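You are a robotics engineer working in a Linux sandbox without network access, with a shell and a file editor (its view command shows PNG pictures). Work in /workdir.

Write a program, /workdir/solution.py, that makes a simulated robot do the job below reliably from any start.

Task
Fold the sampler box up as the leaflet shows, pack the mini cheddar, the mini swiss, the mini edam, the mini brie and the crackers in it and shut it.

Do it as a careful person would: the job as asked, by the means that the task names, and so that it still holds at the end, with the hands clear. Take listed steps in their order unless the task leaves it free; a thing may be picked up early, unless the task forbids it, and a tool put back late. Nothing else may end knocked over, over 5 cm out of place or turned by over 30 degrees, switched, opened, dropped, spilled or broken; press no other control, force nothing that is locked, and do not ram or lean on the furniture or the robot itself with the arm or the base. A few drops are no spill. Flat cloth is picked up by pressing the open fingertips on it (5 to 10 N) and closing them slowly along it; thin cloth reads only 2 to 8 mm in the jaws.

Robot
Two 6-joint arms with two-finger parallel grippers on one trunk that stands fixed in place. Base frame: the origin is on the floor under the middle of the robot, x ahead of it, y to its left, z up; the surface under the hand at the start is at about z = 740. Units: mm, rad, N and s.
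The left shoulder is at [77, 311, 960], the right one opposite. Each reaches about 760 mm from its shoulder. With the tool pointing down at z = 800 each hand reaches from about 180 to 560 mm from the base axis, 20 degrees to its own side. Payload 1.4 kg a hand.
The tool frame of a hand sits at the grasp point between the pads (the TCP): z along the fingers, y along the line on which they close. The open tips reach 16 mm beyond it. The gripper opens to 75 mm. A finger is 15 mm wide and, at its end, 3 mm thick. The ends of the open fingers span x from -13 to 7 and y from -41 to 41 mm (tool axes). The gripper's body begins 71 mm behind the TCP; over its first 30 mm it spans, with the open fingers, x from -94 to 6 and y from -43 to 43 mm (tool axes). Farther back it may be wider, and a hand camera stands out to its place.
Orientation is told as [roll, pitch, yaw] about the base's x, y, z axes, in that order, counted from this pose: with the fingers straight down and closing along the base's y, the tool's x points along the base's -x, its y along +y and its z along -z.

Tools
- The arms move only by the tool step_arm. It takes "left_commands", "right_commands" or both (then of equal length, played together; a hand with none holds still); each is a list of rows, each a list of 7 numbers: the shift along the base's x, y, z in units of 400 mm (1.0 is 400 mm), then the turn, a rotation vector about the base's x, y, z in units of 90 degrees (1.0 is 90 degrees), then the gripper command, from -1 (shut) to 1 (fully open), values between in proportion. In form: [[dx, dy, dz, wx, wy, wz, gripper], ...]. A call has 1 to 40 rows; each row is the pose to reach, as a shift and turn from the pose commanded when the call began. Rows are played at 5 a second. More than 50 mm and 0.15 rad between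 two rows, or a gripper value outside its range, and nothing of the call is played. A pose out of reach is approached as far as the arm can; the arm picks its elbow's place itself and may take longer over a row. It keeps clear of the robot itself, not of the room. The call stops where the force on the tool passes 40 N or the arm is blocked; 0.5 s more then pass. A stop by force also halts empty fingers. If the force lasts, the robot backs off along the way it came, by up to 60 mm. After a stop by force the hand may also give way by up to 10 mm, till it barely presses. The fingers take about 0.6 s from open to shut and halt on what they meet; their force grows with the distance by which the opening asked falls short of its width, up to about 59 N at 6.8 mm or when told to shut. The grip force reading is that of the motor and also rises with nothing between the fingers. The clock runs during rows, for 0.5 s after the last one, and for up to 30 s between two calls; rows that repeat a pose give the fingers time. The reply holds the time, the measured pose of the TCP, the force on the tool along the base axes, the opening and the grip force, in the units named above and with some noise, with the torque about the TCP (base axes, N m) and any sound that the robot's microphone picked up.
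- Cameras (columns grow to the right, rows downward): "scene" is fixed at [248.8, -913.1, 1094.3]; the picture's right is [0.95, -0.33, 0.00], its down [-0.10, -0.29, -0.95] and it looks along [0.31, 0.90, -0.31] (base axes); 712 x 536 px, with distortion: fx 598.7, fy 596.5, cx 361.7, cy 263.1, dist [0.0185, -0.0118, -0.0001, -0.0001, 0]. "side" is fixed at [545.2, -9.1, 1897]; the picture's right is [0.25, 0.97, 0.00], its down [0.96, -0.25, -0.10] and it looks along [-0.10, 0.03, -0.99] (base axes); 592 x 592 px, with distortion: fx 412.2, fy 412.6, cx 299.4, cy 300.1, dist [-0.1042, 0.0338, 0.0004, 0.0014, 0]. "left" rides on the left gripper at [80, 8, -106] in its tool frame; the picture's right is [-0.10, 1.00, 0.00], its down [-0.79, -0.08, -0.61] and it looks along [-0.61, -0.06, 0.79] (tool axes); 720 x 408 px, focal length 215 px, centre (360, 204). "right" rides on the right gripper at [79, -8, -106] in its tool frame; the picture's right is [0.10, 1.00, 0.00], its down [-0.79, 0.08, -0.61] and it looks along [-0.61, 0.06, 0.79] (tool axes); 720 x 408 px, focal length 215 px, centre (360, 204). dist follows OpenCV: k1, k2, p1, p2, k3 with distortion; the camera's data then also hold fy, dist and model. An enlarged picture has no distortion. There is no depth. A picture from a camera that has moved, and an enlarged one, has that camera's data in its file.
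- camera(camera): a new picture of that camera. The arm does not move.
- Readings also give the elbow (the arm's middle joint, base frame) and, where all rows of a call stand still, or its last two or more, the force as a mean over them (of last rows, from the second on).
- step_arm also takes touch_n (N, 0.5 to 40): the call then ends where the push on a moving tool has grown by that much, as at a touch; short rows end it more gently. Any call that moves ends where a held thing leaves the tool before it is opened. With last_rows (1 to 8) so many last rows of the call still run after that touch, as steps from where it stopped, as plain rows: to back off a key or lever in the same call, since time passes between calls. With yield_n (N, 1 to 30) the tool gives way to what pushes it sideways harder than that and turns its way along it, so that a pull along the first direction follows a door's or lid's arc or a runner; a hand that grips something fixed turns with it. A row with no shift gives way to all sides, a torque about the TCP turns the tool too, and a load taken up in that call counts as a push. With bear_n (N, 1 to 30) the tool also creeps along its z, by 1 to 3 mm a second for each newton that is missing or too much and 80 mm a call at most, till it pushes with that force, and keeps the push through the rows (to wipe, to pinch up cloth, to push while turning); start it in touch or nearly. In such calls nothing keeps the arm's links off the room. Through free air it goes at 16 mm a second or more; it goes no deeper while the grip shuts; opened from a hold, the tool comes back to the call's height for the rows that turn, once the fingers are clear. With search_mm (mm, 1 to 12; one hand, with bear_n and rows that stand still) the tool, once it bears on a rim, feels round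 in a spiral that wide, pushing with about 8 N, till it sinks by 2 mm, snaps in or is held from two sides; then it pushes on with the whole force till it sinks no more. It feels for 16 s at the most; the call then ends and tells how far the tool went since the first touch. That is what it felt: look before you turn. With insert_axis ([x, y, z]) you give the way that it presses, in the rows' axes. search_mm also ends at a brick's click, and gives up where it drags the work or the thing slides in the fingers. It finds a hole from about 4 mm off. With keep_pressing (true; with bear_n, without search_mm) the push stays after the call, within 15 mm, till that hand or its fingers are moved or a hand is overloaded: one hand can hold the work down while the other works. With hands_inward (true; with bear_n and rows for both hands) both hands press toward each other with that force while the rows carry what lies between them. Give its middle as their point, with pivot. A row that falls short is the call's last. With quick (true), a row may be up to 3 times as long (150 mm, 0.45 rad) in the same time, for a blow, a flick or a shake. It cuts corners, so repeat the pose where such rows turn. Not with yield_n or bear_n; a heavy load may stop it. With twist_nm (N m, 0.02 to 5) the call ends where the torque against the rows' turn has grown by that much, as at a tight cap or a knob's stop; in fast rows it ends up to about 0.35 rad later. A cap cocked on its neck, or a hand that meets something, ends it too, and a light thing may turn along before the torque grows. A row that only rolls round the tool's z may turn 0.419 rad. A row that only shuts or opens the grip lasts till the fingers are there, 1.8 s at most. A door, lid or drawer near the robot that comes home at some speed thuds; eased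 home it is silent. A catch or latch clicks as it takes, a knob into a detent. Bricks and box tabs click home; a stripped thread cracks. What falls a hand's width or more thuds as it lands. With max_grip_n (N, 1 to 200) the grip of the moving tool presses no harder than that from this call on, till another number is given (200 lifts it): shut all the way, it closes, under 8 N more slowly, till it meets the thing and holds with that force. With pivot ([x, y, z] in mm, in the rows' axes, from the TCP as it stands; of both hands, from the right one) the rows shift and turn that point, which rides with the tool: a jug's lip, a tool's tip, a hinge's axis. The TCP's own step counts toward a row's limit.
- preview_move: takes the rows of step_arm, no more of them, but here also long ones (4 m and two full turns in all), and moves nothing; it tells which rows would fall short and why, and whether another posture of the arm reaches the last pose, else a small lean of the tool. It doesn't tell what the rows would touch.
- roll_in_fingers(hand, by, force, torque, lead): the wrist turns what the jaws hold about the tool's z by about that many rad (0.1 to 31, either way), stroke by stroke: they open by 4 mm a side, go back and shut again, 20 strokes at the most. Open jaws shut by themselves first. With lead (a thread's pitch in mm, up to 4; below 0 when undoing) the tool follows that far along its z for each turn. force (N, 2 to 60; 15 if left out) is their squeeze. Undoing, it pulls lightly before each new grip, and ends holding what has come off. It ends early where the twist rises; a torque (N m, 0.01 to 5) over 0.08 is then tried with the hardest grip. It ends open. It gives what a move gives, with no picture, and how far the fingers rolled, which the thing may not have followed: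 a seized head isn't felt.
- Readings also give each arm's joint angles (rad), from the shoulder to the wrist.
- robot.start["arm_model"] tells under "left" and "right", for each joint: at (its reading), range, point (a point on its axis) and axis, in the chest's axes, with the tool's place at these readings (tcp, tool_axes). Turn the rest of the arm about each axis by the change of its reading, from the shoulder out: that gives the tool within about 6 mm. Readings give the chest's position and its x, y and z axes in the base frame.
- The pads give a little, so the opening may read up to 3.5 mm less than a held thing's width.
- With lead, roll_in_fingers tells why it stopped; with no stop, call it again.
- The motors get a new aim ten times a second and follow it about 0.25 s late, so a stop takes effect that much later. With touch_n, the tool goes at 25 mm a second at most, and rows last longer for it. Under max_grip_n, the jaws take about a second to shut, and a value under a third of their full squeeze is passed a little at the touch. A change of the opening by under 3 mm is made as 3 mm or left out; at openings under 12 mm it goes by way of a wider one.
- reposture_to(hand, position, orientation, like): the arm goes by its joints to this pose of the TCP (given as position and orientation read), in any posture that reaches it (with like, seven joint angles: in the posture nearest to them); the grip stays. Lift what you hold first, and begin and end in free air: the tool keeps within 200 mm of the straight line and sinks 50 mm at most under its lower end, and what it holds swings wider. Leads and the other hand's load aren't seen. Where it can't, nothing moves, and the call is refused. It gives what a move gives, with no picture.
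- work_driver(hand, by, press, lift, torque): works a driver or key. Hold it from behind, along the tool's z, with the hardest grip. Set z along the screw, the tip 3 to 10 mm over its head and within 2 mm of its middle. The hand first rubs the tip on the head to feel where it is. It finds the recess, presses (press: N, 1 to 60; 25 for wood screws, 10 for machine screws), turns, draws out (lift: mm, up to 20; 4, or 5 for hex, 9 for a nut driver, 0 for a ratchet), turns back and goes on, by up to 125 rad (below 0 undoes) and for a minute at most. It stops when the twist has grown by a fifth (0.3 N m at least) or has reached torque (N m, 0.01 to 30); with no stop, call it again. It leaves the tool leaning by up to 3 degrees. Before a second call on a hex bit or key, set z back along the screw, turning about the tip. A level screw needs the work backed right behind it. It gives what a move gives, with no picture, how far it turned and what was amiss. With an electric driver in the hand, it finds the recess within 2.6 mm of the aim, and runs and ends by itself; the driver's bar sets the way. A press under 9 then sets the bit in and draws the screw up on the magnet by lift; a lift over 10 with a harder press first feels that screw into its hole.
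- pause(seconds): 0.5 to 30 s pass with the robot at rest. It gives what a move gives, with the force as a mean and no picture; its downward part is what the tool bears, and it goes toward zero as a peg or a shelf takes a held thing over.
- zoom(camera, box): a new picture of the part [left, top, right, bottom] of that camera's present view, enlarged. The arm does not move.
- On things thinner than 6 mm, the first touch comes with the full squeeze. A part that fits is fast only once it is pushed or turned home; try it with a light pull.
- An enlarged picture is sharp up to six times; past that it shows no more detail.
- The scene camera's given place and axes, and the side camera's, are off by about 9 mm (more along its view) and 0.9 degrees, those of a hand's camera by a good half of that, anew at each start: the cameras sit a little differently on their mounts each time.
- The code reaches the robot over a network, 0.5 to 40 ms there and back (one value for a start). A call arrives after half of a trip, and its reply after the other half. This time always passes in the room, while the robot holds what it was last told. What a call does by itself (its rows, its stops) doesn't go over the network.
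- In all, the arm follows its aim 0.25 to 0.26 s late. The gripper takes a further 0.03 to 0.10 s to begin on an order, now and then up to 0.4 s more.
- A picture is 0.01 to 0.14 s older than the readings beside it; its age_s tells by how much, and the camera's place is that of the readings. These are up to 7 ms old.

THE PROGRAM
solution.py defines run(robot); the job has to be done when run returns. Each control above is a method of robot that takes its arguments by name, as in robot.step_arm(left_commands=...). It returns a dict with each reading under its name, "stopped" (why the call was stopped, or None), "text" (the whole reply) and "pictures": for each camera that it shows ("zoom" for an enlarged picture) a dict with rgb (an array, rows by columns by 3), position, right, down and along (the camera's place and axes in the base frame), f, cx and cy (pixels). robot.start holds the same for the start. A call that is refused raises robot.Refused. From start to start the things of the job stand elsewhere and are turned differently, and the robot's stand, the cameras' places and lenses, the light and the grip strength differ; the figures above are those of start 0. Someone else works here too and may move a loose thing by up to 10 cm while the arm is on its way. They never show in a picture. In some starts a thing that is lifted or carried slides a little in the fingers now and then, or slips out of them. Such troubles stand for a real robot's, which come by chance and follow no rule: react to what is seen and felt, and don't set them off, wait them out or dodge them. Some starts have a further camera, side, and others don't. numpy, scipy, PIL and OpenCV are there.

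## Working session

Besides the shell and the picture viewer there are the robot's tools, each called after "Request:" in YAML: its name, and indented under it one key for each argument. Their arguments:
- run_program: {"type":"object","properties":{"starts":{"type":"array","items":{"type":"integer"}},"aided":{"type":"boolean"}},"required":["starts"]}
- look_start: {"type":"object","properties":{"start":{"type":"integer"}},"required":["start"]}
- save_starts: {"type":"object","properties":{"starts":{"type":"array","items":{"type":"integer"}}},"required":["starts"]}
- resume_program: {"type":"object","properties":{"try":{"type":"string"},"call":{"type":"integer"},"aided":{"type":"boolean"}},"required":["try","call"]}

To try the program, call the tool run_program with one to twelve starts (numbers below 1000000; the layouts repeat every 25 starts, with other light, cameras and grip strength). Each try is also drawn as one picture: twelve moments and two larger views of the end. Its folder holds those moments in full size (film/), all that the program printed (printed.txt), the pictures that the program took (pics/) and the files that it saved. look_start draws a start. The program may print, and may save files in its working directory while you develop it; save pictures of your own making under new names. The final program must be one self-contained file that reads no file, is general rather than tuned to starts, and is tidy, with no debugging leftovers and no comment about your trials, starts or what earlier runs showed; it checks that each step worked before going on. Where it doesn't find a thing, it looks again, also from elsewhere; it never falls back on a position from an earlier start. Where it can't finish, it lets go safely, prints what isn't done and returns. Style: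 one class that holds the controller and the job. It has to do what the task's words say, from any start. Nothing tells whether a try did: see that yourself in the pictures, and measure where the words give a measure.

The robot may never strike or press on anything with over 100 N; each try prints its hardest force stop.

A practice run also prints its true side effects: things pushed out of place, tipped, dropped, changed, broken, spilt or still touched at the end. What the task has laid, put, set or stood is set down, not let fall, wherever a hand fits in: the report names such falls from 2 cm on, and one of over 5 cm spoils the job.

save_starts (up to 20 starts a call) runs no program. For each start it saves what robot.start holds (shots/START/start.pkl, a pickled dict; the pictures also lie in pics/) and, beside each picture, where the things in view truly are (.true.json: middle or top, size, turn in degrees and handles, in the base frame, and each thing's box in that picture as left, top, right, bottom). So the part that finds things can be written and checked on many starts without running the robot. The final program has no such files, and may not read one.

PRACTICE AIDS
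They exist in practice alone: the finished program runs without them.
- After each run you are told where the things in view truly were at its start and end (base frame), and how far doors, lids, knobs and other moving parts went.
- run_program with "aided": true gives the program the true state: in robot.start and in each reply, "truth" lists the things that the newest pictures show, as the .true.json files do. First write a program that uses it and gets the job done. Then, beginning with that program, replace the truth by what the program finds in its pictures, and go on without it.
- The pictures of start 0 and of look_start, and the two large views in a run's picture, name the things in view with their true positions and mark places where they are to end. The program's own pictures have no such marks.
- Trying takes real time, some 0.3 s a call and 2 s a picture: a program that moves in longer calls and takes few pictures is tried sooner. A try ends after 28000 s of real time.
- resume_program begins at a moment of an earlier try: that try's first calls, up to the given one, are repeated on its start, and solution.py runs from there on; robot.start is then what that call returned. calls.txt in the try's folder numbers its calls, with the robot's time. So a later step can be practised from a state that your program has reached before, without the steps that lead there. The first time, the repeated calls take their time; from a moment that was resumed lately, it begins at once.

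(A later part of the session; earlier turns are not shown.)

```bash
cd /workdir; cat src/sight.py src/rig.py
```

```text
from strokes import *


class Sight(Strokes):
    # ---- calibration

    def survey(self):
        """Find the blank, and from it the joints' offsets and the cameras' true places."""
        for _ in range(4):
            self.find_blank()
            before = self.sight_blank(self.fixed[-1])
            sightings = []
            for h in HANDS:
                for q in self.survey_postures(h):
                    with suppress(Setback):
                        self.travel(h, q, 75.0, 2)
                        sightings.append((h, self.joints(h) - self.arms[h].offset, self.sight_blank(h, close=False)))
                self.stand_by(h)
            after = self.sight_blank(self.fixed[-1])
            origin = frame_at(self.place)[1]
            if before and after and norm((origin - before.t) @ before.R - (origin - after.t) @ after.R) < 2.5:
                if self.calibrate_arms([sighting for sighting in sightings if sighting[2]]):
                    break
        else:
            raise Setback("the cameras could not be calibrated")
        for name in self.fixed:
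            fit = self.sight_blank(name)
            if fit:
                self.mounts[name] = (fit.R, fit.t)
        self.find_furniture()

    def find_blank(self):
        for h in HANDS:
            self.play({h: (self.commands_for(h, self.joint_line(h, self.joints(h), self.parked(h))), 75.0)}, 1)
        self.place, match = locate_blank([self.look(name) for name in self.fixed])
        if match < 0.5:
            self.place, match = locate_blank([self.look(name) for name in self.cameras])
        for name in self.cameras:
            self.gains[name] = self.gains.get(name, 1.0) * colour_gains(*self.look(name), self.place)
        self.find_furniture()

    def find_furniture(self):
        names = self.fixed if len(self.fixed) > 1 else self.cameras
        self.table, leaflet = locate_furniture([self.view(name) for name in names], self.place)
        self.furniture = [] if leaflet is None else [leaflet_block(leaflet)]

    def survey_postures(self, h, count=7, n=3000):
        """Varied postures from which the hand's camera sees much of the blank."""
        axes, origin = frame_at(self.place)
        side, draw = np.sign(self.arms[h].points[0][1]), partial(self.chance.uniform, size=(n, 1))
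        p = vec(draw(260, 500), side * draw(-40, 260), TABLE + draw(80, 170))
        R = turn(vec(draw(-0.5, 0.5), draw(-0.5, 0.5), 0)) @ turn(draw(-3, 3) * UP) @ DOWN
        q, room = inverse(self.arms[h], p, R)
        eye = p + R @ self.mounts[h][1]
        x, y, z = np.moveaxis((origin + FLAT_POINTS[::6] @ axes.T - eye[:, None]) @ (R @ self.mounts[h][0]), -1, 0)
        seen = ((abs(x) < 1.55 * z) & (y > -0.85 * z) & (y < np.where(abs(x) < 0.8 * z, -0.05, 0.85) * z)).mean(1)
        options = q[(room > 0.15) & (eye[:, 2] > TABLE + 130) & (seen > 0.45)]
        options = options[self.transit_room(h, options, 75.0) > 40]
        chosen = [options.mean(0)]
        for _ in range(count):
            chosen.append(options[norm((options[:, None] - np.array(chosen)) * [1.5, 1, 1, 1.3, 1.5, 0.6]).min(1).argmax()])
        return sorted(chosen[1:], key=lambda q: q[5])

    def sight_blank(self, name, close=True):
        """Where a camera must be for the flat blank to lie at its supposed place."""
        axes, origin = frame_at(self.place)
        picture, pose = self.look(name, origin + FLAT_POINTS @ axes.T if close else None, 30)
        seen, _ = locate_blank([(picture, pose)], near=self.place)
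        fit = fit_camera_to_blank(picture, pose, seen)
        if fit:
            spin = axes @ frame_at(seen)[0].T
            both = np.kron(np.eye(2), spin)
            return changed(fit, R=spin @ fit.R, t=spin @ (fit.t - frame_at(seen)[1]) + origin, information=both @ fit.information @ both.T)

    def calibrate_arms(self, sightings):
        """Fit the blank's place, the joints' offsets, the stands and the cameras' mounts; odd sightings are left out."""
        origin = frame_at(self.place)[1]
        scatter = np.diag([0.4 ** 2] * 3 + [rad(0.15) ** 2] * 3)
        scales = np.r_[40, 40, rad(4), np.tile(np.r_[rad([0.7, 1.3, 1.0, 2, 1.5, 2.5]), 3, 3, 3, rad([0.35] * 3), 7, 3, 3, rad([0.2, 0.4])], 2)]

        def unpack(x, h):
            own, foot = x[3 + 17 * HANDS.index(h):][:17], self.arms[h].points[0]
            lean = turn(vec(own[15], own[16] + STAND_LEAN, 0))
            return (changed(self.arms[h], offset=own[:6], stand=(lean, foot + own[12:15] - lean @ foot)),
                    (turn(own[9:12]) @ self.mounts[h][0], self.mounts[h][1] + own[6:9]))

        def misfit(scaled):
            x, out = scaled * scales, [scaled]
            spin, models = turn(UP * x[2]), {h: unpack(x, h) for h in HANDS}
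            for (h, q, fit), root in zip(sightings, roots):
                arm, (R, t) = models[h]
                p, tool = forward(arm, q + arm.offset)[:2]
                seen = spin @ (fit.t - origin) + origin + x[:3] * LEVEL
                out.append(root @ np.r_[p + tool @ t - seen, turn_of(tool @ R @ (spin @ fit.R).T)])
            return np.concatenate(out)

        while all(sum(sighting[0] == h for sighting in sightings) >= 4 for h in HANDS):
            roots = [np.linalg.cholesky(np.linalg.inv(scatter + 4 * np.linalg.inv(fit.information))).T for _, _, fit in sightings]
            result = least_squares(misfit, np.zeros(len(scales)), loss="soft_l1", f_scale=2.0)
            self.errors = errors = norm(result.fun[len(scales):].reshape(-1, 6))
            if errors.max() < 7:
                x = result.x * scales
                self.place = self.place + x[:3]
                for h in HANDS:
                    self.arms[h], self.mounts[h] = unpack(x, h)
                    self.stands[h] = self.arms[h].stand
                return True
            del sightings[errors.argmax()]
        return False

    # ---- watching

    def view(self, name, points=None):
        picture, pose = self.look(name, points)
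        return changed(study(picture, pose, norm(pose[1] - frame_at(self.place)[1])), loose=name in HANDS)

    def view_of_goods(self, name, weight=1.0, points=None):
        view, balls = self.view(name, points), [arm_balls(self.arms[h], self.joints(h)) for h in HANDS]
        hidden = hidden_by(view, [np.concatenate(part) for part in zip(*balls)], self.furniture)
        return SimpleNamespace(picture=view.picture, pose=view.pose, goods=item_evidence(view, self.frames(), hidden), weight=weight)

    def box_corners(self, margin=25.0):
        points = np.vstack([t + np.c_[PANELS[name].outline, np.zeros(len(PANELS[name].outline))] @ R.T for name, (R, t) in self.frames().items()])
        return np.vstack([points + margin * shift for shift in (AHEAD, -AHEAD, ACROSS, -ACROSS, UP)])

    def is_shut(self):
        return self.angles["back"] > 84 and self.angles["lid"] > 84

    def observe(self):
        """Stand by and see where the box and the goods are, and how far each crease is folded."""
        self.stand_by()
        self.find_box()
        if not self.is_shut():
            self.find_goods()

    def find_box(self):
        for _ in range(3):
            guess, views = self.place, [self.view(name, self.box_corners()) for name in self.cameras]
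            self.place, self.angles = meaning(track_box(views, state_of(guess, self.angles)))
            if norm(self.place - guess) < 20:
                break
        rolled = self.angles["top"] + self.angles["inner"] > 165
        self.latched = self.angles["front"] > 80 and (self.latched or self.clicked or rolled)
        if self.latched:
            self.angles.update(dict.fromkeys(("front", *EARS[:2]), 90.0), top=80.0, inner=100.0)
            self.angles.update({side: np.clip(self.angles[side], 86, 90) for side in SIDES})

    def outlooks(self):
        """More and more views of the table: first from where the cameras are, then from a hand that goes looking."""
        tray = self.spot("base", *np.array(list(product((-120, 120), (-120, 120), (0, 50)))).T[..., None])
        yield [self.view_of_goods(name, 1.0, points) for name in self.fixed for points in (None, tray)[:1 + bool(self.packed)]]
        yield [self.view_of_goods(h, 0.4) for h in HANDS]
        for h, bearing in product(HANDS, (-25, 50)):
            foot = self.arms[h].points[0]
            heading = bearing * np.sign(foot[1])
            point = foot * LEVEL + 370 * turn(UP * rad(heading))[:, 0] + (TABLE + 215) * UP
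            self.travel(h, inverse(self.arms[h], point, hand_axes(ACROSS, pitch=20, skew=heading))[0], 75.0, 1)
            yield [self.view_of_goods(name, 0.7) for name in (h, *self.fixed)]

    def find_goods(self):
        """An item that is hidden stays where it was last seen, and a packed one goes with the box unless it is clearly seen elsewhere."""
        self.items.update({name: placed_on(self.place, spot) for name, spot in self.packed.items()})
        views = []
        for more in self.outlooks():
            views += more
            found = locate_items(views, self.items, self.table)
            if all(score > 0.8 or name in self.packed for name, (_, score) in found.items()):
                break
        for name, (place, score) in found.items():
            if score > (1.2 if name in self.packed else 0 if name in self.items else 0.5):
                self.note(name, place)
            elif name not in self.packed:
                self.items.pop(name, None)
        self.stand_by()

    def note(self, name, place):
        self.items[name], spot = place, seen_from(self.place, place)
        self.packed.pop(name, None)
        if self.latched and np.abs(spot[:2]).max() < 88:
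            self.packed[name] = spot

    def confirm(self, h, tip, item=None):
        """See with a hand's own camera that its work is in place, and correct the arm's model by the little that it seems off."""
        if item:
            old = self.items[item]
            place, score = fit_item([self.view_of_goods(h)], item, old)
            turns, pivot = len(ITEMS[item].turns), frame_at(old)[1]
            shift, spin = (place - old) * LEVEL, UP * wrapped(turns * (place[2] - old[2])) / turns
            if score < 0.3 or norm(shift) > 14 or norm(spin) > rad(12):
                raise Moved(f"the {item} has moved")
        else:
            pivot, (shift, spin, match) = tip, fit_to_box(self.view(h), state_of(self.place, self.angles), tip, self.chance)
            if match < 0.15 or norm(shift) > 10:
                raise Moved("the box has moved")
            shift, spin = shift / 2, spin / 2
        back, (R, t) = turn(-spin), self.arms[h].stand
        self.arms[h].stand = (back @ R, back @ (t - shift - pivot) + pivot)
from vision import *


class Rig:
    def __init__(self, robot):
        self.robot, self.reply = robot, robot.start
        chest, models = np.array(robot.start["chest position"]), robot.start["arm_model"]
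        self.nominal, self.arms = ({h: arm_from(models[h], chest) for h in HANDS} for _ in range(2))
        self.command = {h: self.read_joints(h) for h in HANDS}
        self.opening = {h: self.gap(h) for h in HANDS}
        self.pushes, self.trim, self.leads = ({h: np.zeros(6) for h in HANDS} for _ in range(3))
        self.bands, self.adrift = dict.fromkeys(HANDS, BAND), set()
        self.stands = {h: self.arms[h].stand for h in HANDS}
        self.cameras, self.mounts, self.gains = robot.start["pictures"], {}, {}
        for name, picture in self.cameras.items():
            R, t = camera_of(picture)
            p, tool = self.read_pose(name) if name in HANDS else (np.zeros(3), np.eye(3))
            self.mounts[name] = (tool.T @ R, tool.T @ (t - p))
        self.fixed = [name for name in self.cameras if name not in HANDS]
        self.place, self.angles = None, dict.fromkeys(CREASES, 0.0)
        self.table, self.furniture, self.items, self.packed = None, [], {}, {}
        self.carrying, self.working, self.latched, self.clicked = None, HANDS[0], False, False
        self.tried, self.shunned, self.chance = {}, [], np.random.default_rng(0)

    # ---- readings

    def read_pose(self, h):
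        return np.array(self.reply[h + "_position"]), Rotation.from_euler("xyz", self.reply[h + "_orientation"]).as_matrix() @ DOWN

    def read_joints(self, h):
        """The read joint angles, refined by the read tool pose."""
        (p, R), q = self.read_pose(h), np.array(self.reply[h + "_joint angles"])[JOINTS]
        here, axes_here, points, axes = forward(self.nominal[h], q)
        J = np.vstack([np.cross(axes, here - points).T, 130 * axes.T])
        return q + np.linalg.solve(J.T @ J + 150 ** 2 * np.eye(6), J.T @ np.r_[p - here, 130 * turn_of(R @ axes_here.T)])

    def joints(self, h):
        """The true joint angles: the read ones with their offsets, flex and play."""
        q = self.read_joints(h)
        lag = self.command[h] - q
        load = GAIN * (lag - np.clip(lag, -1.5 * BAND, 1.5 * BAND))
        return q + self.arms[h].offset + FLEX_PER_NM * (gravity_torque(self.arms[h], q) - load) - PLAY * np.tanh(2 * lag / BAND)

    def pose(self, h):
        return forward(self.arms[h], self.joints(h))[:2]

    def gap(self, h):
        return self.reply[h + "_finger_gap"]

    def miss(self, h, k):
        p, R = self.pose(h)
        return p + R @ k.offset - k.tip

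    def camera_pose(self, name):
        (p, tool), (R, t) = self.pose(name) if name in HANDS else (np.zeros(3), np.eye(3)), self.mounts[name]
        return tool @ R, p + tool @ t

    def look(self, name, points=None, margin=12):
        """A picture and its camera's pose; with points, an enlarged one that frames them."""
        pose = self.camera_pose(name)
        if points is None:
            picture = self.call("camera", camera=name)["pictures"][name]
        else:
            size = np.array(self.cameras[name]["rgb"].shape[1::-1], float)
            uv = project(self.cameras[name], pose, np.asarray(points))
            low, high = np.clip(uv.min(0) - margin, 0, size), np.clip(uv.max(0) + margin, 0, size)
            half = size * np.clip(((high - low) / size).max(), 1 / 6, 1) / 2
            centre = np.clip((low + high) / 2, half, size - half)
            picture = self.call("zoom", camera=name, box=[int(v) for v in np.r_[centre - half, centre + half]])["pictures"]["zoom"]
        return {**picture, "rgb": (picture["rgb"] * self.gains.get(name, 1.0)).astype(np.float32)}, pose

    # ---- control

    def call(self, name, **arguments):
        try:
            reply = getattr(self.robot, name)(**arguments)
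        except self.robot.Refused as refusal:
            raise Setback(str(refusal)) from refusal
        if "left_position" in reply:
            self.reply = reply
        self.clicked |= bool(re.search("heard.*click", reply["text"]))
        return reply

    def anchor(self, h, q):
        """After a stop the robot's commanded pose is known only roughly; this sets it afresh, to a posture."""
        p, R = forward(self.nominal[h], q)[:2]
        self.call("reposture_to", hand=h, position=p.tolist(), orientation=Rotation.from_matrix(R @ DOWN).as_euler("xyz").tolist(),
                  like=np.insert(q, 2, 0).tolist())
        self.command[h] = q
        self.adrift.discard(h)

    def commands_for(self, h, path, pushes=None):
        """Joint commands that lead the true joints along path against friction and give the pushes."""
        arm, here = self.arms[h], self.joints(h)
        weight = gravity_torque(arm, path)
        leads = []
        for q in path:
            moving = np.abs(q - here) > rad(0.08)
            self.leads[h] = np.where(moving, np.sign(q - here), 0.7 * self.leads[h])
            here = np.where(moving, q, here)
            leads.append(self.leads[h])
        commands = (path - arm.offset - FLEX_PER_NM * weight + self.trim[h]
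                    + np.array(leads) * (self.bands[h] + BAND_PER_NM * np.abs(weight) + PLAY)
                    + (0 if pushes is None else push_offsets(arm, path, pushes)))
        commands[:-1] += HURRY * np.diff(path, axis=0)
        return np.clip(commands, arm.range[:, 0] + 0.01, arm.range[:, 1] - 0.01)

    def learn(self, h, before, most=7.0, unloaded=False):
        """Take from the last move what the joints need beyond their friction, up to a force of most (N)."""
        arm, q = self.arms[h], self.read_joints(h)
        band = self.bands[h] + BAND_PER_NM * np.abs(gravity_torque(arm, q))
        stretch = 1 + GAIN * FLEX_PER_NM
        drive = self.command[h] - q - (push_offsets(arm, q, self.pushes[h]) + self.trim[h]) / stretch
        way = np.sign(self.leads[h]) * ((q - before) * self.leads[h] > rad(0.15))
        surplus = np.where(way != 0, drive - way * band, drive - np.clip(drive, -band, band))
        if unloaded:
            self.bands[h] = np.clip(self.bands[h] + 0.15 * way * surplus, 0.5 * BAND, 2 * BAND)
        p, _, points, axes = forward(arm, q)
        limit = most * norm(np.cross(axes, p - points)) / 1000 / GAIN + rad(0.5)
        self.trim[h] = np.clip(self.trim[h] + 0.75 * stretch * surplus, -limit, limit)

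    def play(self, plans, hold=0, **options):
        """Play {hand: (joint commands, openings)} in step, with hold more rows at the end."""
        count = max(len(q) for q, _ in plans.values())
        todo = {h: np.c_[q, np.broadcast_to(gaps, len(q))][np.minimum(np.arange(count + hold), len(q) - 1)]
                for h, (q, gaps) in plans.items()}
        for _ in range(30):
            todo, arguments = self.split_rows(todo), {}
            for h, rows in todo.items():
                (p0, R0), (p, R) = (forward(self.nominal[h], q)[:2] for q in (self.command[h], rows[:40, :6]))
                arguments[h + "_commands"] = np.c_[(p - p0) / 400, running_turns(R @ R0.T) / (np.pi / 2),
                                                   np.clip(rows[:40, 6] / 37.5 - 1, -1, 1)].tolist()
            if "short" in self.call("preview_move", **arguments)["text"]:
                raise Setback("the arm has no room for its move")
            stopped, played = self.call("step_arm", **arguments, **options)["stopped"], len(p)
            if stopped:
                played = min(int(re.search(r"row (\d+)|$", stopped).group(1) or played), played) - 1
            for h, rows in todo.items():
                self.command[h], self.opening[h] = rows[max(played - 1, 0), :6], rows[max(played - 1, 0), 6]
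                todo[h] = rows[played:]
            if stopped:
                # A stop cancels the lead of both hands. Card that slips from the fingers, or holds them up, is no reason to give up.
                wanted, self.command, self.adrift = self.command, {h: self.read_joints(h) for h in HANDS}, set(HANDS)
                blocked = "blocked" in stopped and played == len(p) - 1 and any(self.pushes[h].any() for h in todo)
                if self.carrying or not (blocked or "left the tool" in stopped):
                    self.pushes, self.trim = ({h: np.zeros(6) for h in HANDS} for _ in range(2))
                    raise Setback(stopped)
                for h in set(HANDS) - set(todo):
                    if self.pushes[h].any():
                        self.play({h: (wanted[h][None], self.opening[h])}, 1)
                for h in todo if blocked else ():
                    todo[h], self.pushes[h] = todo[h][1:], np.zeros(6)
            if not any(map(len, todo.values())):
                return
        raise Setback("the arm keeps stopping")

    def split_rows(self, todo):
        table = {h: np.vstack([np.r_[self.command[h], self.opening[h]], rows]) for h, rows in todo.items()}
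        parts = 1
        for h, rows in table.items():
            p, R = forward(self.arms[h], rows[:, :6])[:2]
            turns = norm(turn_of(R[1:] @ R[:-1].transpose(0, 2, 1)))
            parts = np.maximum(parts, np.ceil(np.maximum(norm(np.diff(p, axis=0)) / 45, turns / 0.14)))
        times = np.concatenate([i + np.arange(1, n + 1) / n for i, n in enumerate(parts)])
        return {h: np.array([np.interp(times, np.arange(len(rows)), c) for c in rows.T]).T for h, rows in table.items()}

    def joint_line(self, h, start, goal):
        p, R = forward(self.arms[h], np.linspace(start, goal, 9))[:2]
        span = max(norm(np.diff(p, axis=0)).max() / 32, norm(turn_of(R[1:] @ R[:-1].transpose(0, 2, 1))).max() / 0.125)
        return np.linspace(start, goal, int(8 * span) + 2)[1:]

    def path_for(self, h, keys):
        """Joint angles, pushes and openings that lead from the present pose through the keys."""
        (p, R), gap, push = self.pose(h), self.opening[h], self.pushes[h]
        rows = []
        for k in keys:
            start, spin = p + R @ k.offset, turn_of(k.R @ R.T)
            count = int(max(1, norm(k.tip - start) / k.step, norm(spin) / 0.1, norm((k.push - push)[:3]) / 7) + 0.7)
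            for u in np.arange(1, count + 1) / count:
                axes = turn(spin * u) @ R
                rows.append((start + (k.tip - start) * u - axes @ k.offset, axes, gap + (k.opening - gap) * u, push + (k.push - push) * u))
            p, R, gap, push = k.tip - k.R @ k.offset, k.R, k.opening, k.push
        p, R, gaps, pushes = map(np.array, zip(*rows))
        return inverse(self.arms[h], p, R)[0], pushes, gaps

    def follow(self, strokes, hold=0, every=0, unloaded=False, most=7.0, patience=0, **options):
        """Lead hands through their keys; with every, correct the lead after each so many rows and wait for a late hand."""
        paths = {h: self.path_for(h, keys) for h, keys in strokes.items()}
        count = max(len(path[0]) for path in paths.values())
        for rows in np.array_split(np.arange(count), -(-count // every) if every else 1):
            for _ in range(1 + patience):
                plans, aims, before = {}, {}, {h: self.read_joints(h) for h in paths}
                for h, path in paths.items():
                    q, pushes, gaps = (part[np.minimum(rows, len(part) - 1)] for part in path)
                    plans[h], self.pushes[h] = (self.commands_for(h, q, pushes), gaps), pushes[-1]
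                    aims[h] = forward(self.arms[h], q[-1])[0]
                self.play(plans, hold * (rows[-1] == count - 1), **options)
                for h in paths if every else ():
                    self.learn(h, before[h], most, unloaded)
                misses = np.array([self.pose(h)[0] - aims[h] for h in paths])
                # A hand that is held up would strike the table when it comes free.
                if norm(misses).max() < 4.5 or misses[:, 2].max() > 12:
                    break
                rows = rows[-1:]
            if patience and (norm(misses).max() > 20 or misses[:, 2].max() > 12):
                raise Setback("the hand is held off its way")

    def settle(self, h, k, tolerance=1.0, tries=4, unloaded=True, most=7.0):
        """Take out what friction has left of the way to a key."""
        for _ in range(tries):
            if norm(self.miss(h, k)) < tolerance:
                break
            self.follow({h: [k]}, 1, 8, unloaded, most)
```

```bash
cd /workdir; cat dev/lab.py dev/sm.py; cat dev/gp.py
```

```text
import os,sys
os.environ.setdefault('OMP_NUM_THREADS','1'); os.environ.setdefault('OPENBLAS_NUM_THREADS','1')
sys.path.insert(0,os.environ.get('SRC','/workdir/src'))
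from job import *
import pickle,time,glob,traceback
cv2.setNumThreads(1)
np.set_printoptions(precision=1,suppress=True,linewidth=220)
TRUE={'front wall':'front','wall top':'top','inner wall':'inner','back wall':'back','lid':'lid','lid flap':'flap',
 'right side':'side+','left side':'side-','right front ear':'front ear+','left front ear':'front ear-','right back ear':'back ear+','left back ear':'back ear-','right lid wing':'wing+','left lid wing':'wing-'}
SH={n:n.replace('front ear','fe').replace('back ear','be').replace('side','s').replace('wing','w') for n in CREASES}
def fa(a): return ' '.join(f'{SH[n]}={v:.0f}' for n,v in a.items() if abs(v)>2.5)
def fp(p): return f'({p[0]:.0f},{p[1]:.0f},{np.degrees(p[2])%360:.0f})'
def fs(o): return f"{o.hand[0]}{o.margin:.1f} "+','.join(f"{k[:3]}={np.round(v).astype(int)}".replace(' ','_') for k,v in o.pick.items())
def brief(t): return re.sub(r'stopped in |the |hand is |force on the tool passed its limit at | hand|arm was |[;(] ?(the readings|the comm|hand on).*','',t)[:60]
class Lab(Job):
    aided=True; stop_after=None; rich=True
    def __init__(s,robot,state=None):
        s.clicked=s.latched=False; s.packed={}; s.seen=None; s.told={}; s.truth={}; s.calls=0; s.shots=[]; s.notes=[]; s.cpu=0
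        if state:
            s.__dict__.update(pickle.load(open(state,'rb'))); s.robot=robot
            if s.angles['front']>80 and not s.latched:
                s.latched=True
                for n,p in s.items.items(): s.note(n,p)
            if 'left_position' in robot.start: s.reply=robot.start
        else: super().__init__(robot)
    def log(s,*a):
        with open('log.txt','a') as f: print(*a,file=f)
    def call(s,name,**a):
        try: r=super().call(name,**a)
        finally: s.calls+=1
        for t in r.get('truth') or []: s.truth[t['name'].replace('sampler box ','')]=t
        for l in r['text'].split('\n'):
            if 'heard' in l: s.notes.append(f'[{s.calls} {l[:40]}]')
        if r.get('stopped'): s.notes.append(f"[{s.calls} STOP {brief(r['stopped'])}]")
        if name=='preview_move' and 'short' in r['text']: s.notes.append(f"[{s.calls} {r['text'][:170]}]")
        if name=='step_arm':
            with open('moves.pkl','ab') as f: pickle.dump(dict(n=s.calls,t=r['time_s'],place=s.place,**{h:dict(cmd=s.command[h].copy(),q=s.read_joints(h),F=np.array(r[h+'_contact_force']),T=np.array(r[h+'_torque']),pose=s.pose(h),grip=r[h+'_finger_force'],gap=s.gap(h),push=s.pushes[h].copy(),trim=s.trim[h].copy()) for h in HANDS}),f)
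        return r
    def look(s,name,points=None,margin=12):
        pic,pose=super().look(name,points,margin)
        s.shots.append(dict(n=s.calls,cam=name,zoom=points is not None,pose=pose,gains=s.gains.get(name,1.),meta={k:v for k,v in pic.items() if k!='rgb'})); return pic,pose
    def save(s):
        pickle.dump({k:v for k,v in s.__dict__.items() if k not in('robot','stop_after','rich','aided','around','watch','names','cams','chunk','span')},open(f'state{s.calls}.pkl','wb'))
    def mine(s,t):
        R,d,a=s.bias; return np.r_[R@np.array(t['centre'][:2])+d,rad(t['yaw'])+a]
    def true_state(s):
        T=s.truth; box=s.mine(T['sampler box']) if 'sampler box' in T else None
        return box,{TRUE[n]:t['now'] for n,t in T.items() if n in TRUE and 'now' in t},{n.split()[-1]:s.mine(t) for n,t in T.items() if n.split()[-1] in ITEMS and 'goal' not in n}
    def record(s,kind,**more):
        with open('obs.pkl','ab') as f: pickle.dump(dict(kind=kind,shots=s.shots,place=s.place,angles=dict(s.angles),items=dict(s.items),truth=s.true_state() if s.truth else None,raw=s.truth,
            balls=[arm_balls(s.arms[h],s.joints(h)) for h in HANDS],hands=[hand_balls(*s.pose(h),s.gap(h)) for h in HANDS],table=s.table,furniture=s.furniture,**more),f)
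    def survey(s):
        super().survey(); s.log('survey t=%.0f'%s.reply['time_s'],fp(s.place),'errors',len(s.errors),s.errors.max().round(1),'table',s.table[0,0])
        if s.truth:
            T=s.truth['sampler box']; a=wrapped(s.place[2]-rad(T['yaw'])); R=turn(UP*a)[:2,:2]; s.bias=(R,s.place[:2]-R@np.array(T['centre'][:2]),a)
    def find_box(s):
        s.shots=[]; s.truth={}; guess=(s.place,dict(s.angles)); super().find_box()
        s.record('observe',guess=guess); moved=s.place-guess[0]; moved[2]=np.degrees(wrapped(moved[2]))
        news={n:v for n,v in s.angles.items() if abs(v-s.told.get(n,0))>4}; s.told.update(news); wrong=[]
        if s.truth:
            box,a,_=s.true_state(); mine={**s.angles,'inner':s.angles['inner']+s.angles['top']}
            if 'inner' in a: a['inner']=a['inner']+a['top'] if 'top' in a else mine['inner']
            wrong=[f'TRUE {SH[n]}={v:.0f}' for n,v in a.items() if n!='top' and abs(v-mine[n])>6]
            if box is not None and norm(box[:2]-s.place[:2])>3: wrong.append('TRUE '+fp(box))
        s.log('   ->',*([fp(s.place),'off',moved] if np.abs(moved).max()>2.5 else []),*[f'{SH[n]}={v:.0f}' for n,v in news.items()],*wrong,*s.notes); s.notes=[]
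    def find_goods(s):
        s.shots=[]; s.truth={}; old=dict(s.items); super().find_goods(); out=[]
        s.record('goods',old=old)
        if len(s.shots)>4: out.append(f'{len(s.shots)} views')
        out+=[f'{n} lost' for n in ITEMS if n not in s.items]+[f'{n} off {norm(p[:2]-old[n][:2]):.0f}' for n,p in s.items.items() if n in old and norm(p[:2]-old[n][:2])>7]
        if s.truth:
            for n,p in s.true_state()[2].items():
                k=len(ITEMS[n].turns); e=s.items.get(n,p)-p; e[2]=np.degrees(wrapped(k*e[2])/k)
                if norm(e[:2])>6 or abs(e[2])>9: out.append(f'WRONG {n} {e}')
            out+=[f"{n} tilt {t['tilt']}" for n,t in s.truth.items() if t.get('tilt',0)>2.5 and n not in TRUE]
        if out: s.log('     goods:',*out)
    def confirm(s,h,tip,item=None):
        s.shots=[]; s.truth={}; p0,R0=s.pose(h); q=s.joints(h)
        try: super().confirm(h,tip,item)
        finally:
            p,R=s.pose(h); d=p+R@R0.T@(tip-p0)-tip; s.record('confirm',item=item,h=h,tip=tip,q=q,stand=s.stands[h],d=d,spin=turn_of(R@R0.T))
            if norm(d)>3.5: s.notes.append(f'[fix {h[0]} {d.round()}]'.replace('.',''))
    def follow(s,strokes,*a,**k):
        super().follow(strokes,*a,**k); h=next(iter(strokes))
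        if sys._getframe(1).f_code.co_name=='lift' and len(strokes[h])>5: s.notes.append(f'nip:{s.gap(h):.0f}')
    def approach(s,stroke):
        try: super().approach(stroke)
        finally:
            m=norm(s.miss(stroke.hand,stroke.keys[1]))
            if m>3: s.notes.append(f'[settle {m:.0f}]')
    def way_to(s,h,goal,gap):
        w=super().way_to(h,goal,gap)
        if s.tightest<-6: s.notes.append(f'[{s.calls} tight {h[0]} {s.tightest:.0f}]')
        return w
    def attempt(s,label,plan,action,*a,**k):
        s.log(f'@{s.mark} t={s.reply["time_s"]:.0f} {label} {plan.score:.1f}',' | '.join(fs(o) for o in plan.strokes))
        super().attempt(label,plan,action,*a,**k)
    def retreat(s):
        s.log('   SETBACK',s.calls,brief(str(sys.exc_info()[1])),'/'.join(f.name for f in traceback.extract_tb(sys.exc_info()[2]) if f.name not in('loop','work','advance','attempt')),*s.notes); s.notes=[]
        p,R=s.pose(s.working); pts=p+110*np.vstack([np.eye(3),-np.eye(3)])*[1,1,.6]
        if not isinstance(sys.exc_info()[1],Moved) and p[2]<TABLE+200: cv2.imwrite(f'sb{s.calls}.jpg',np.vstack([np.hstack([cv2.resize(s.look(n,None if n in HANDS else pts)[0]['rgb'],(600,400)) for n in row]) for row in (s.fixed,HANDS)]).clip(0,255).astype(np.uint8)[...,::-1])
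        super().retreat()
    def work(s):
        s.mark=s.calls; s.save()
        if s.stop_after and s.stop_after(s): return False
        return super().work()
    def go(s):
        try:
            if s.place is None: s.survey()
            s.loop()
        except Exception as e: s.log('END',traceback.format_exc()[-700:] if not isinstance(e,(Stuck,Setback)) else repr(e))
        s.log('end t=%.0f calls=%d cpu=%.0f mb=%.0f'%(s.reply['time_s'],s.calls,time.process_time(),__import__('resource').getrusage(0).ru_maxrss/1e3))
def resume(robot,cls=Lab):
    st=robot.start; S=os.getcwd().split('_')[-1]
    if 'arm_model' in st and st.get('time_s',1)<.01: return cls(robot)
    for f in sorted(glob.glob(f'/workdir/runs/*_{S}/state*.pkl'),key=os.path.getmtime)[::-1]:
        d=pickle.load(open(f,'rb')); r=d['reply']
        if 'mounts' in d and 'fixed' in d and isinstance(d['fixed'],list) and -.1<st['time_s']-r['time_s']<1.5 and ('left_position' not in st or np.abs(np.r_[r['left_position'],r['right_position']]-np.r_[st['left_position'],st['right_position']]).max()<1.5):
            return cls(robot,f)
    raise SystemExit('no state')
def offline(path,cls=Lab):
    class R: pass
    r=R(); r.start={}; return cls(r,path)
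def records(path):
    out=[]
    with open(path,'rb') as f:
        while True:
            try: out.append(pickle.load(f))
            except EOFError: return out
class Watch(Lab):
    """Pictures and truth after each follow() of the named methods."""
    watch=(); chunk=2; cams=('scene',); around=None; names=None
    def peek(s,tag,k=None,h=None):
        s.truth={}
        c=s.around(s) if s.around else s.spot('base',0,0); pts=c+s.span*np.vstack([np.eye(3),-np.eye(3)])*[1,1,.5]
        for name in s.cams: pic,_=s.look(name,pts); cv2.imwrite(f'w{s.calls:04d}_{name}.png',pic['rgb'][...,::-1])
        s.look('side',pts)
        box,a,_=s.true_state(); A=frame_at(s.place)[0]; m=s.miss(h,k)@A if k else ''
        d='' if box is None else np.r_[((box-s.place)*LEVEL)@A[:,:2],np.degrees(wrapped(box[2]-s.place[2]))]
        s.log('    ',s.calls,tag,fa({n:v for n,v in a.items() if s.names is None or n in s.names}),'box',d,'miss',m,'F',np.array(s.reply[h+'_contact_force'])@A,'gap %.1f/%.0f'%(s.gap(h),s.reply[h+'_finger_force']),*s.notes); s.notes=[]
    span=130
    def follow(s,strokes,hold=0,*a,**o):
        names=[f.name for f in traceback.extract_stack()]
        if names[-2] not in s.watch: return super().follow(strokes,hold,*a,**o)
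        n=max(map(len,strokes.values()))
        for i in range(0,n,s.chunk):
            part={h:k[i:i+s.chunk] or k[-1:] for h,k in strokes.items()}; h=next(iter(part))
            try: super().follow(part,hold*(i+s.chunk>=n),*a,**o)
            finally: s.peek('want '+fa({n:float(np.squeeze(v)) for n,v in part[h][-1].angles.items()})+' |',part[h][-1],h)
"""Compact log: steps that went without trouble are left out. python sm.py RUN [start...] [-from N]"""
import sys,glob,re
a=sys.argv[1:]; since=0
if '-from' in a: i=a.index('-from'); since=int(a[i+1]); a=a[:i]
for d in sorted(glob.glob(f'/workdir/runs/{a[0]}_*'),key=lambda d:int(d.split('start')[-1])):
    if a[1:] and d.split('start')[-1] not in a[1:]: continue
    print('==',d.split('/')[-1]); B=re.split(r'\n(?=@|END|end )',open(d+'/log.txt').read().strip()); lab=lambda b:(re.match(r'@\d+ t=\d+ (.*?) -?(\d+\.\d|inf)',b) or [0,b])[1]
    L=[lab(b) for b in B]; last=None
    for i,b in enumerate(B):
        n=re.match(r'@(\d+)',b)
        if n and int(n[1])<since: continue
        b=re.sub(r' ?\[(settle [0-6]|fix [^]]*\]|\d+ heard[^]]*|\d+ STOP row \d+ \(\w+\): held thing left tool)\]|\n +goods: \d views(?=\n|$)','',b)
        again=L[i] in L[i+1:] and not L[i].startswith(('make way','move'))
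        if again or re.search('SETBACK|WRONG|lost|TRUE|tilt|STOP|tight|^END|^end|settle|inf',b):
            k=re.sub(r'@\d+ t=\d+','',b)
            if k!=last: print(' '.join(l.strip()[:230] for l in b.split('\n')[:5]).replace('  ',' '))
            last=k
import sys; sys.path.insert(0,'/workdir/dev')
from lab import *
run,h,a,b=sys.argv[1],sys.argv[2],int(sys.argv[3]),int(sys.argv[4])
for m in records(f'/workdir/runs/{run}/moves.pkl'):
    if a<=m['n']<=b:
        x=m[h]; p,R=x['pose']; print(m['n'],'t %.1f'%m['t'],p+15*R[:,2]-TABLE*UP,'z',R[:,2]*100,'F',x['F'],'gap %.1f grip %.1f'%(x['gap'],x['grip']))
```

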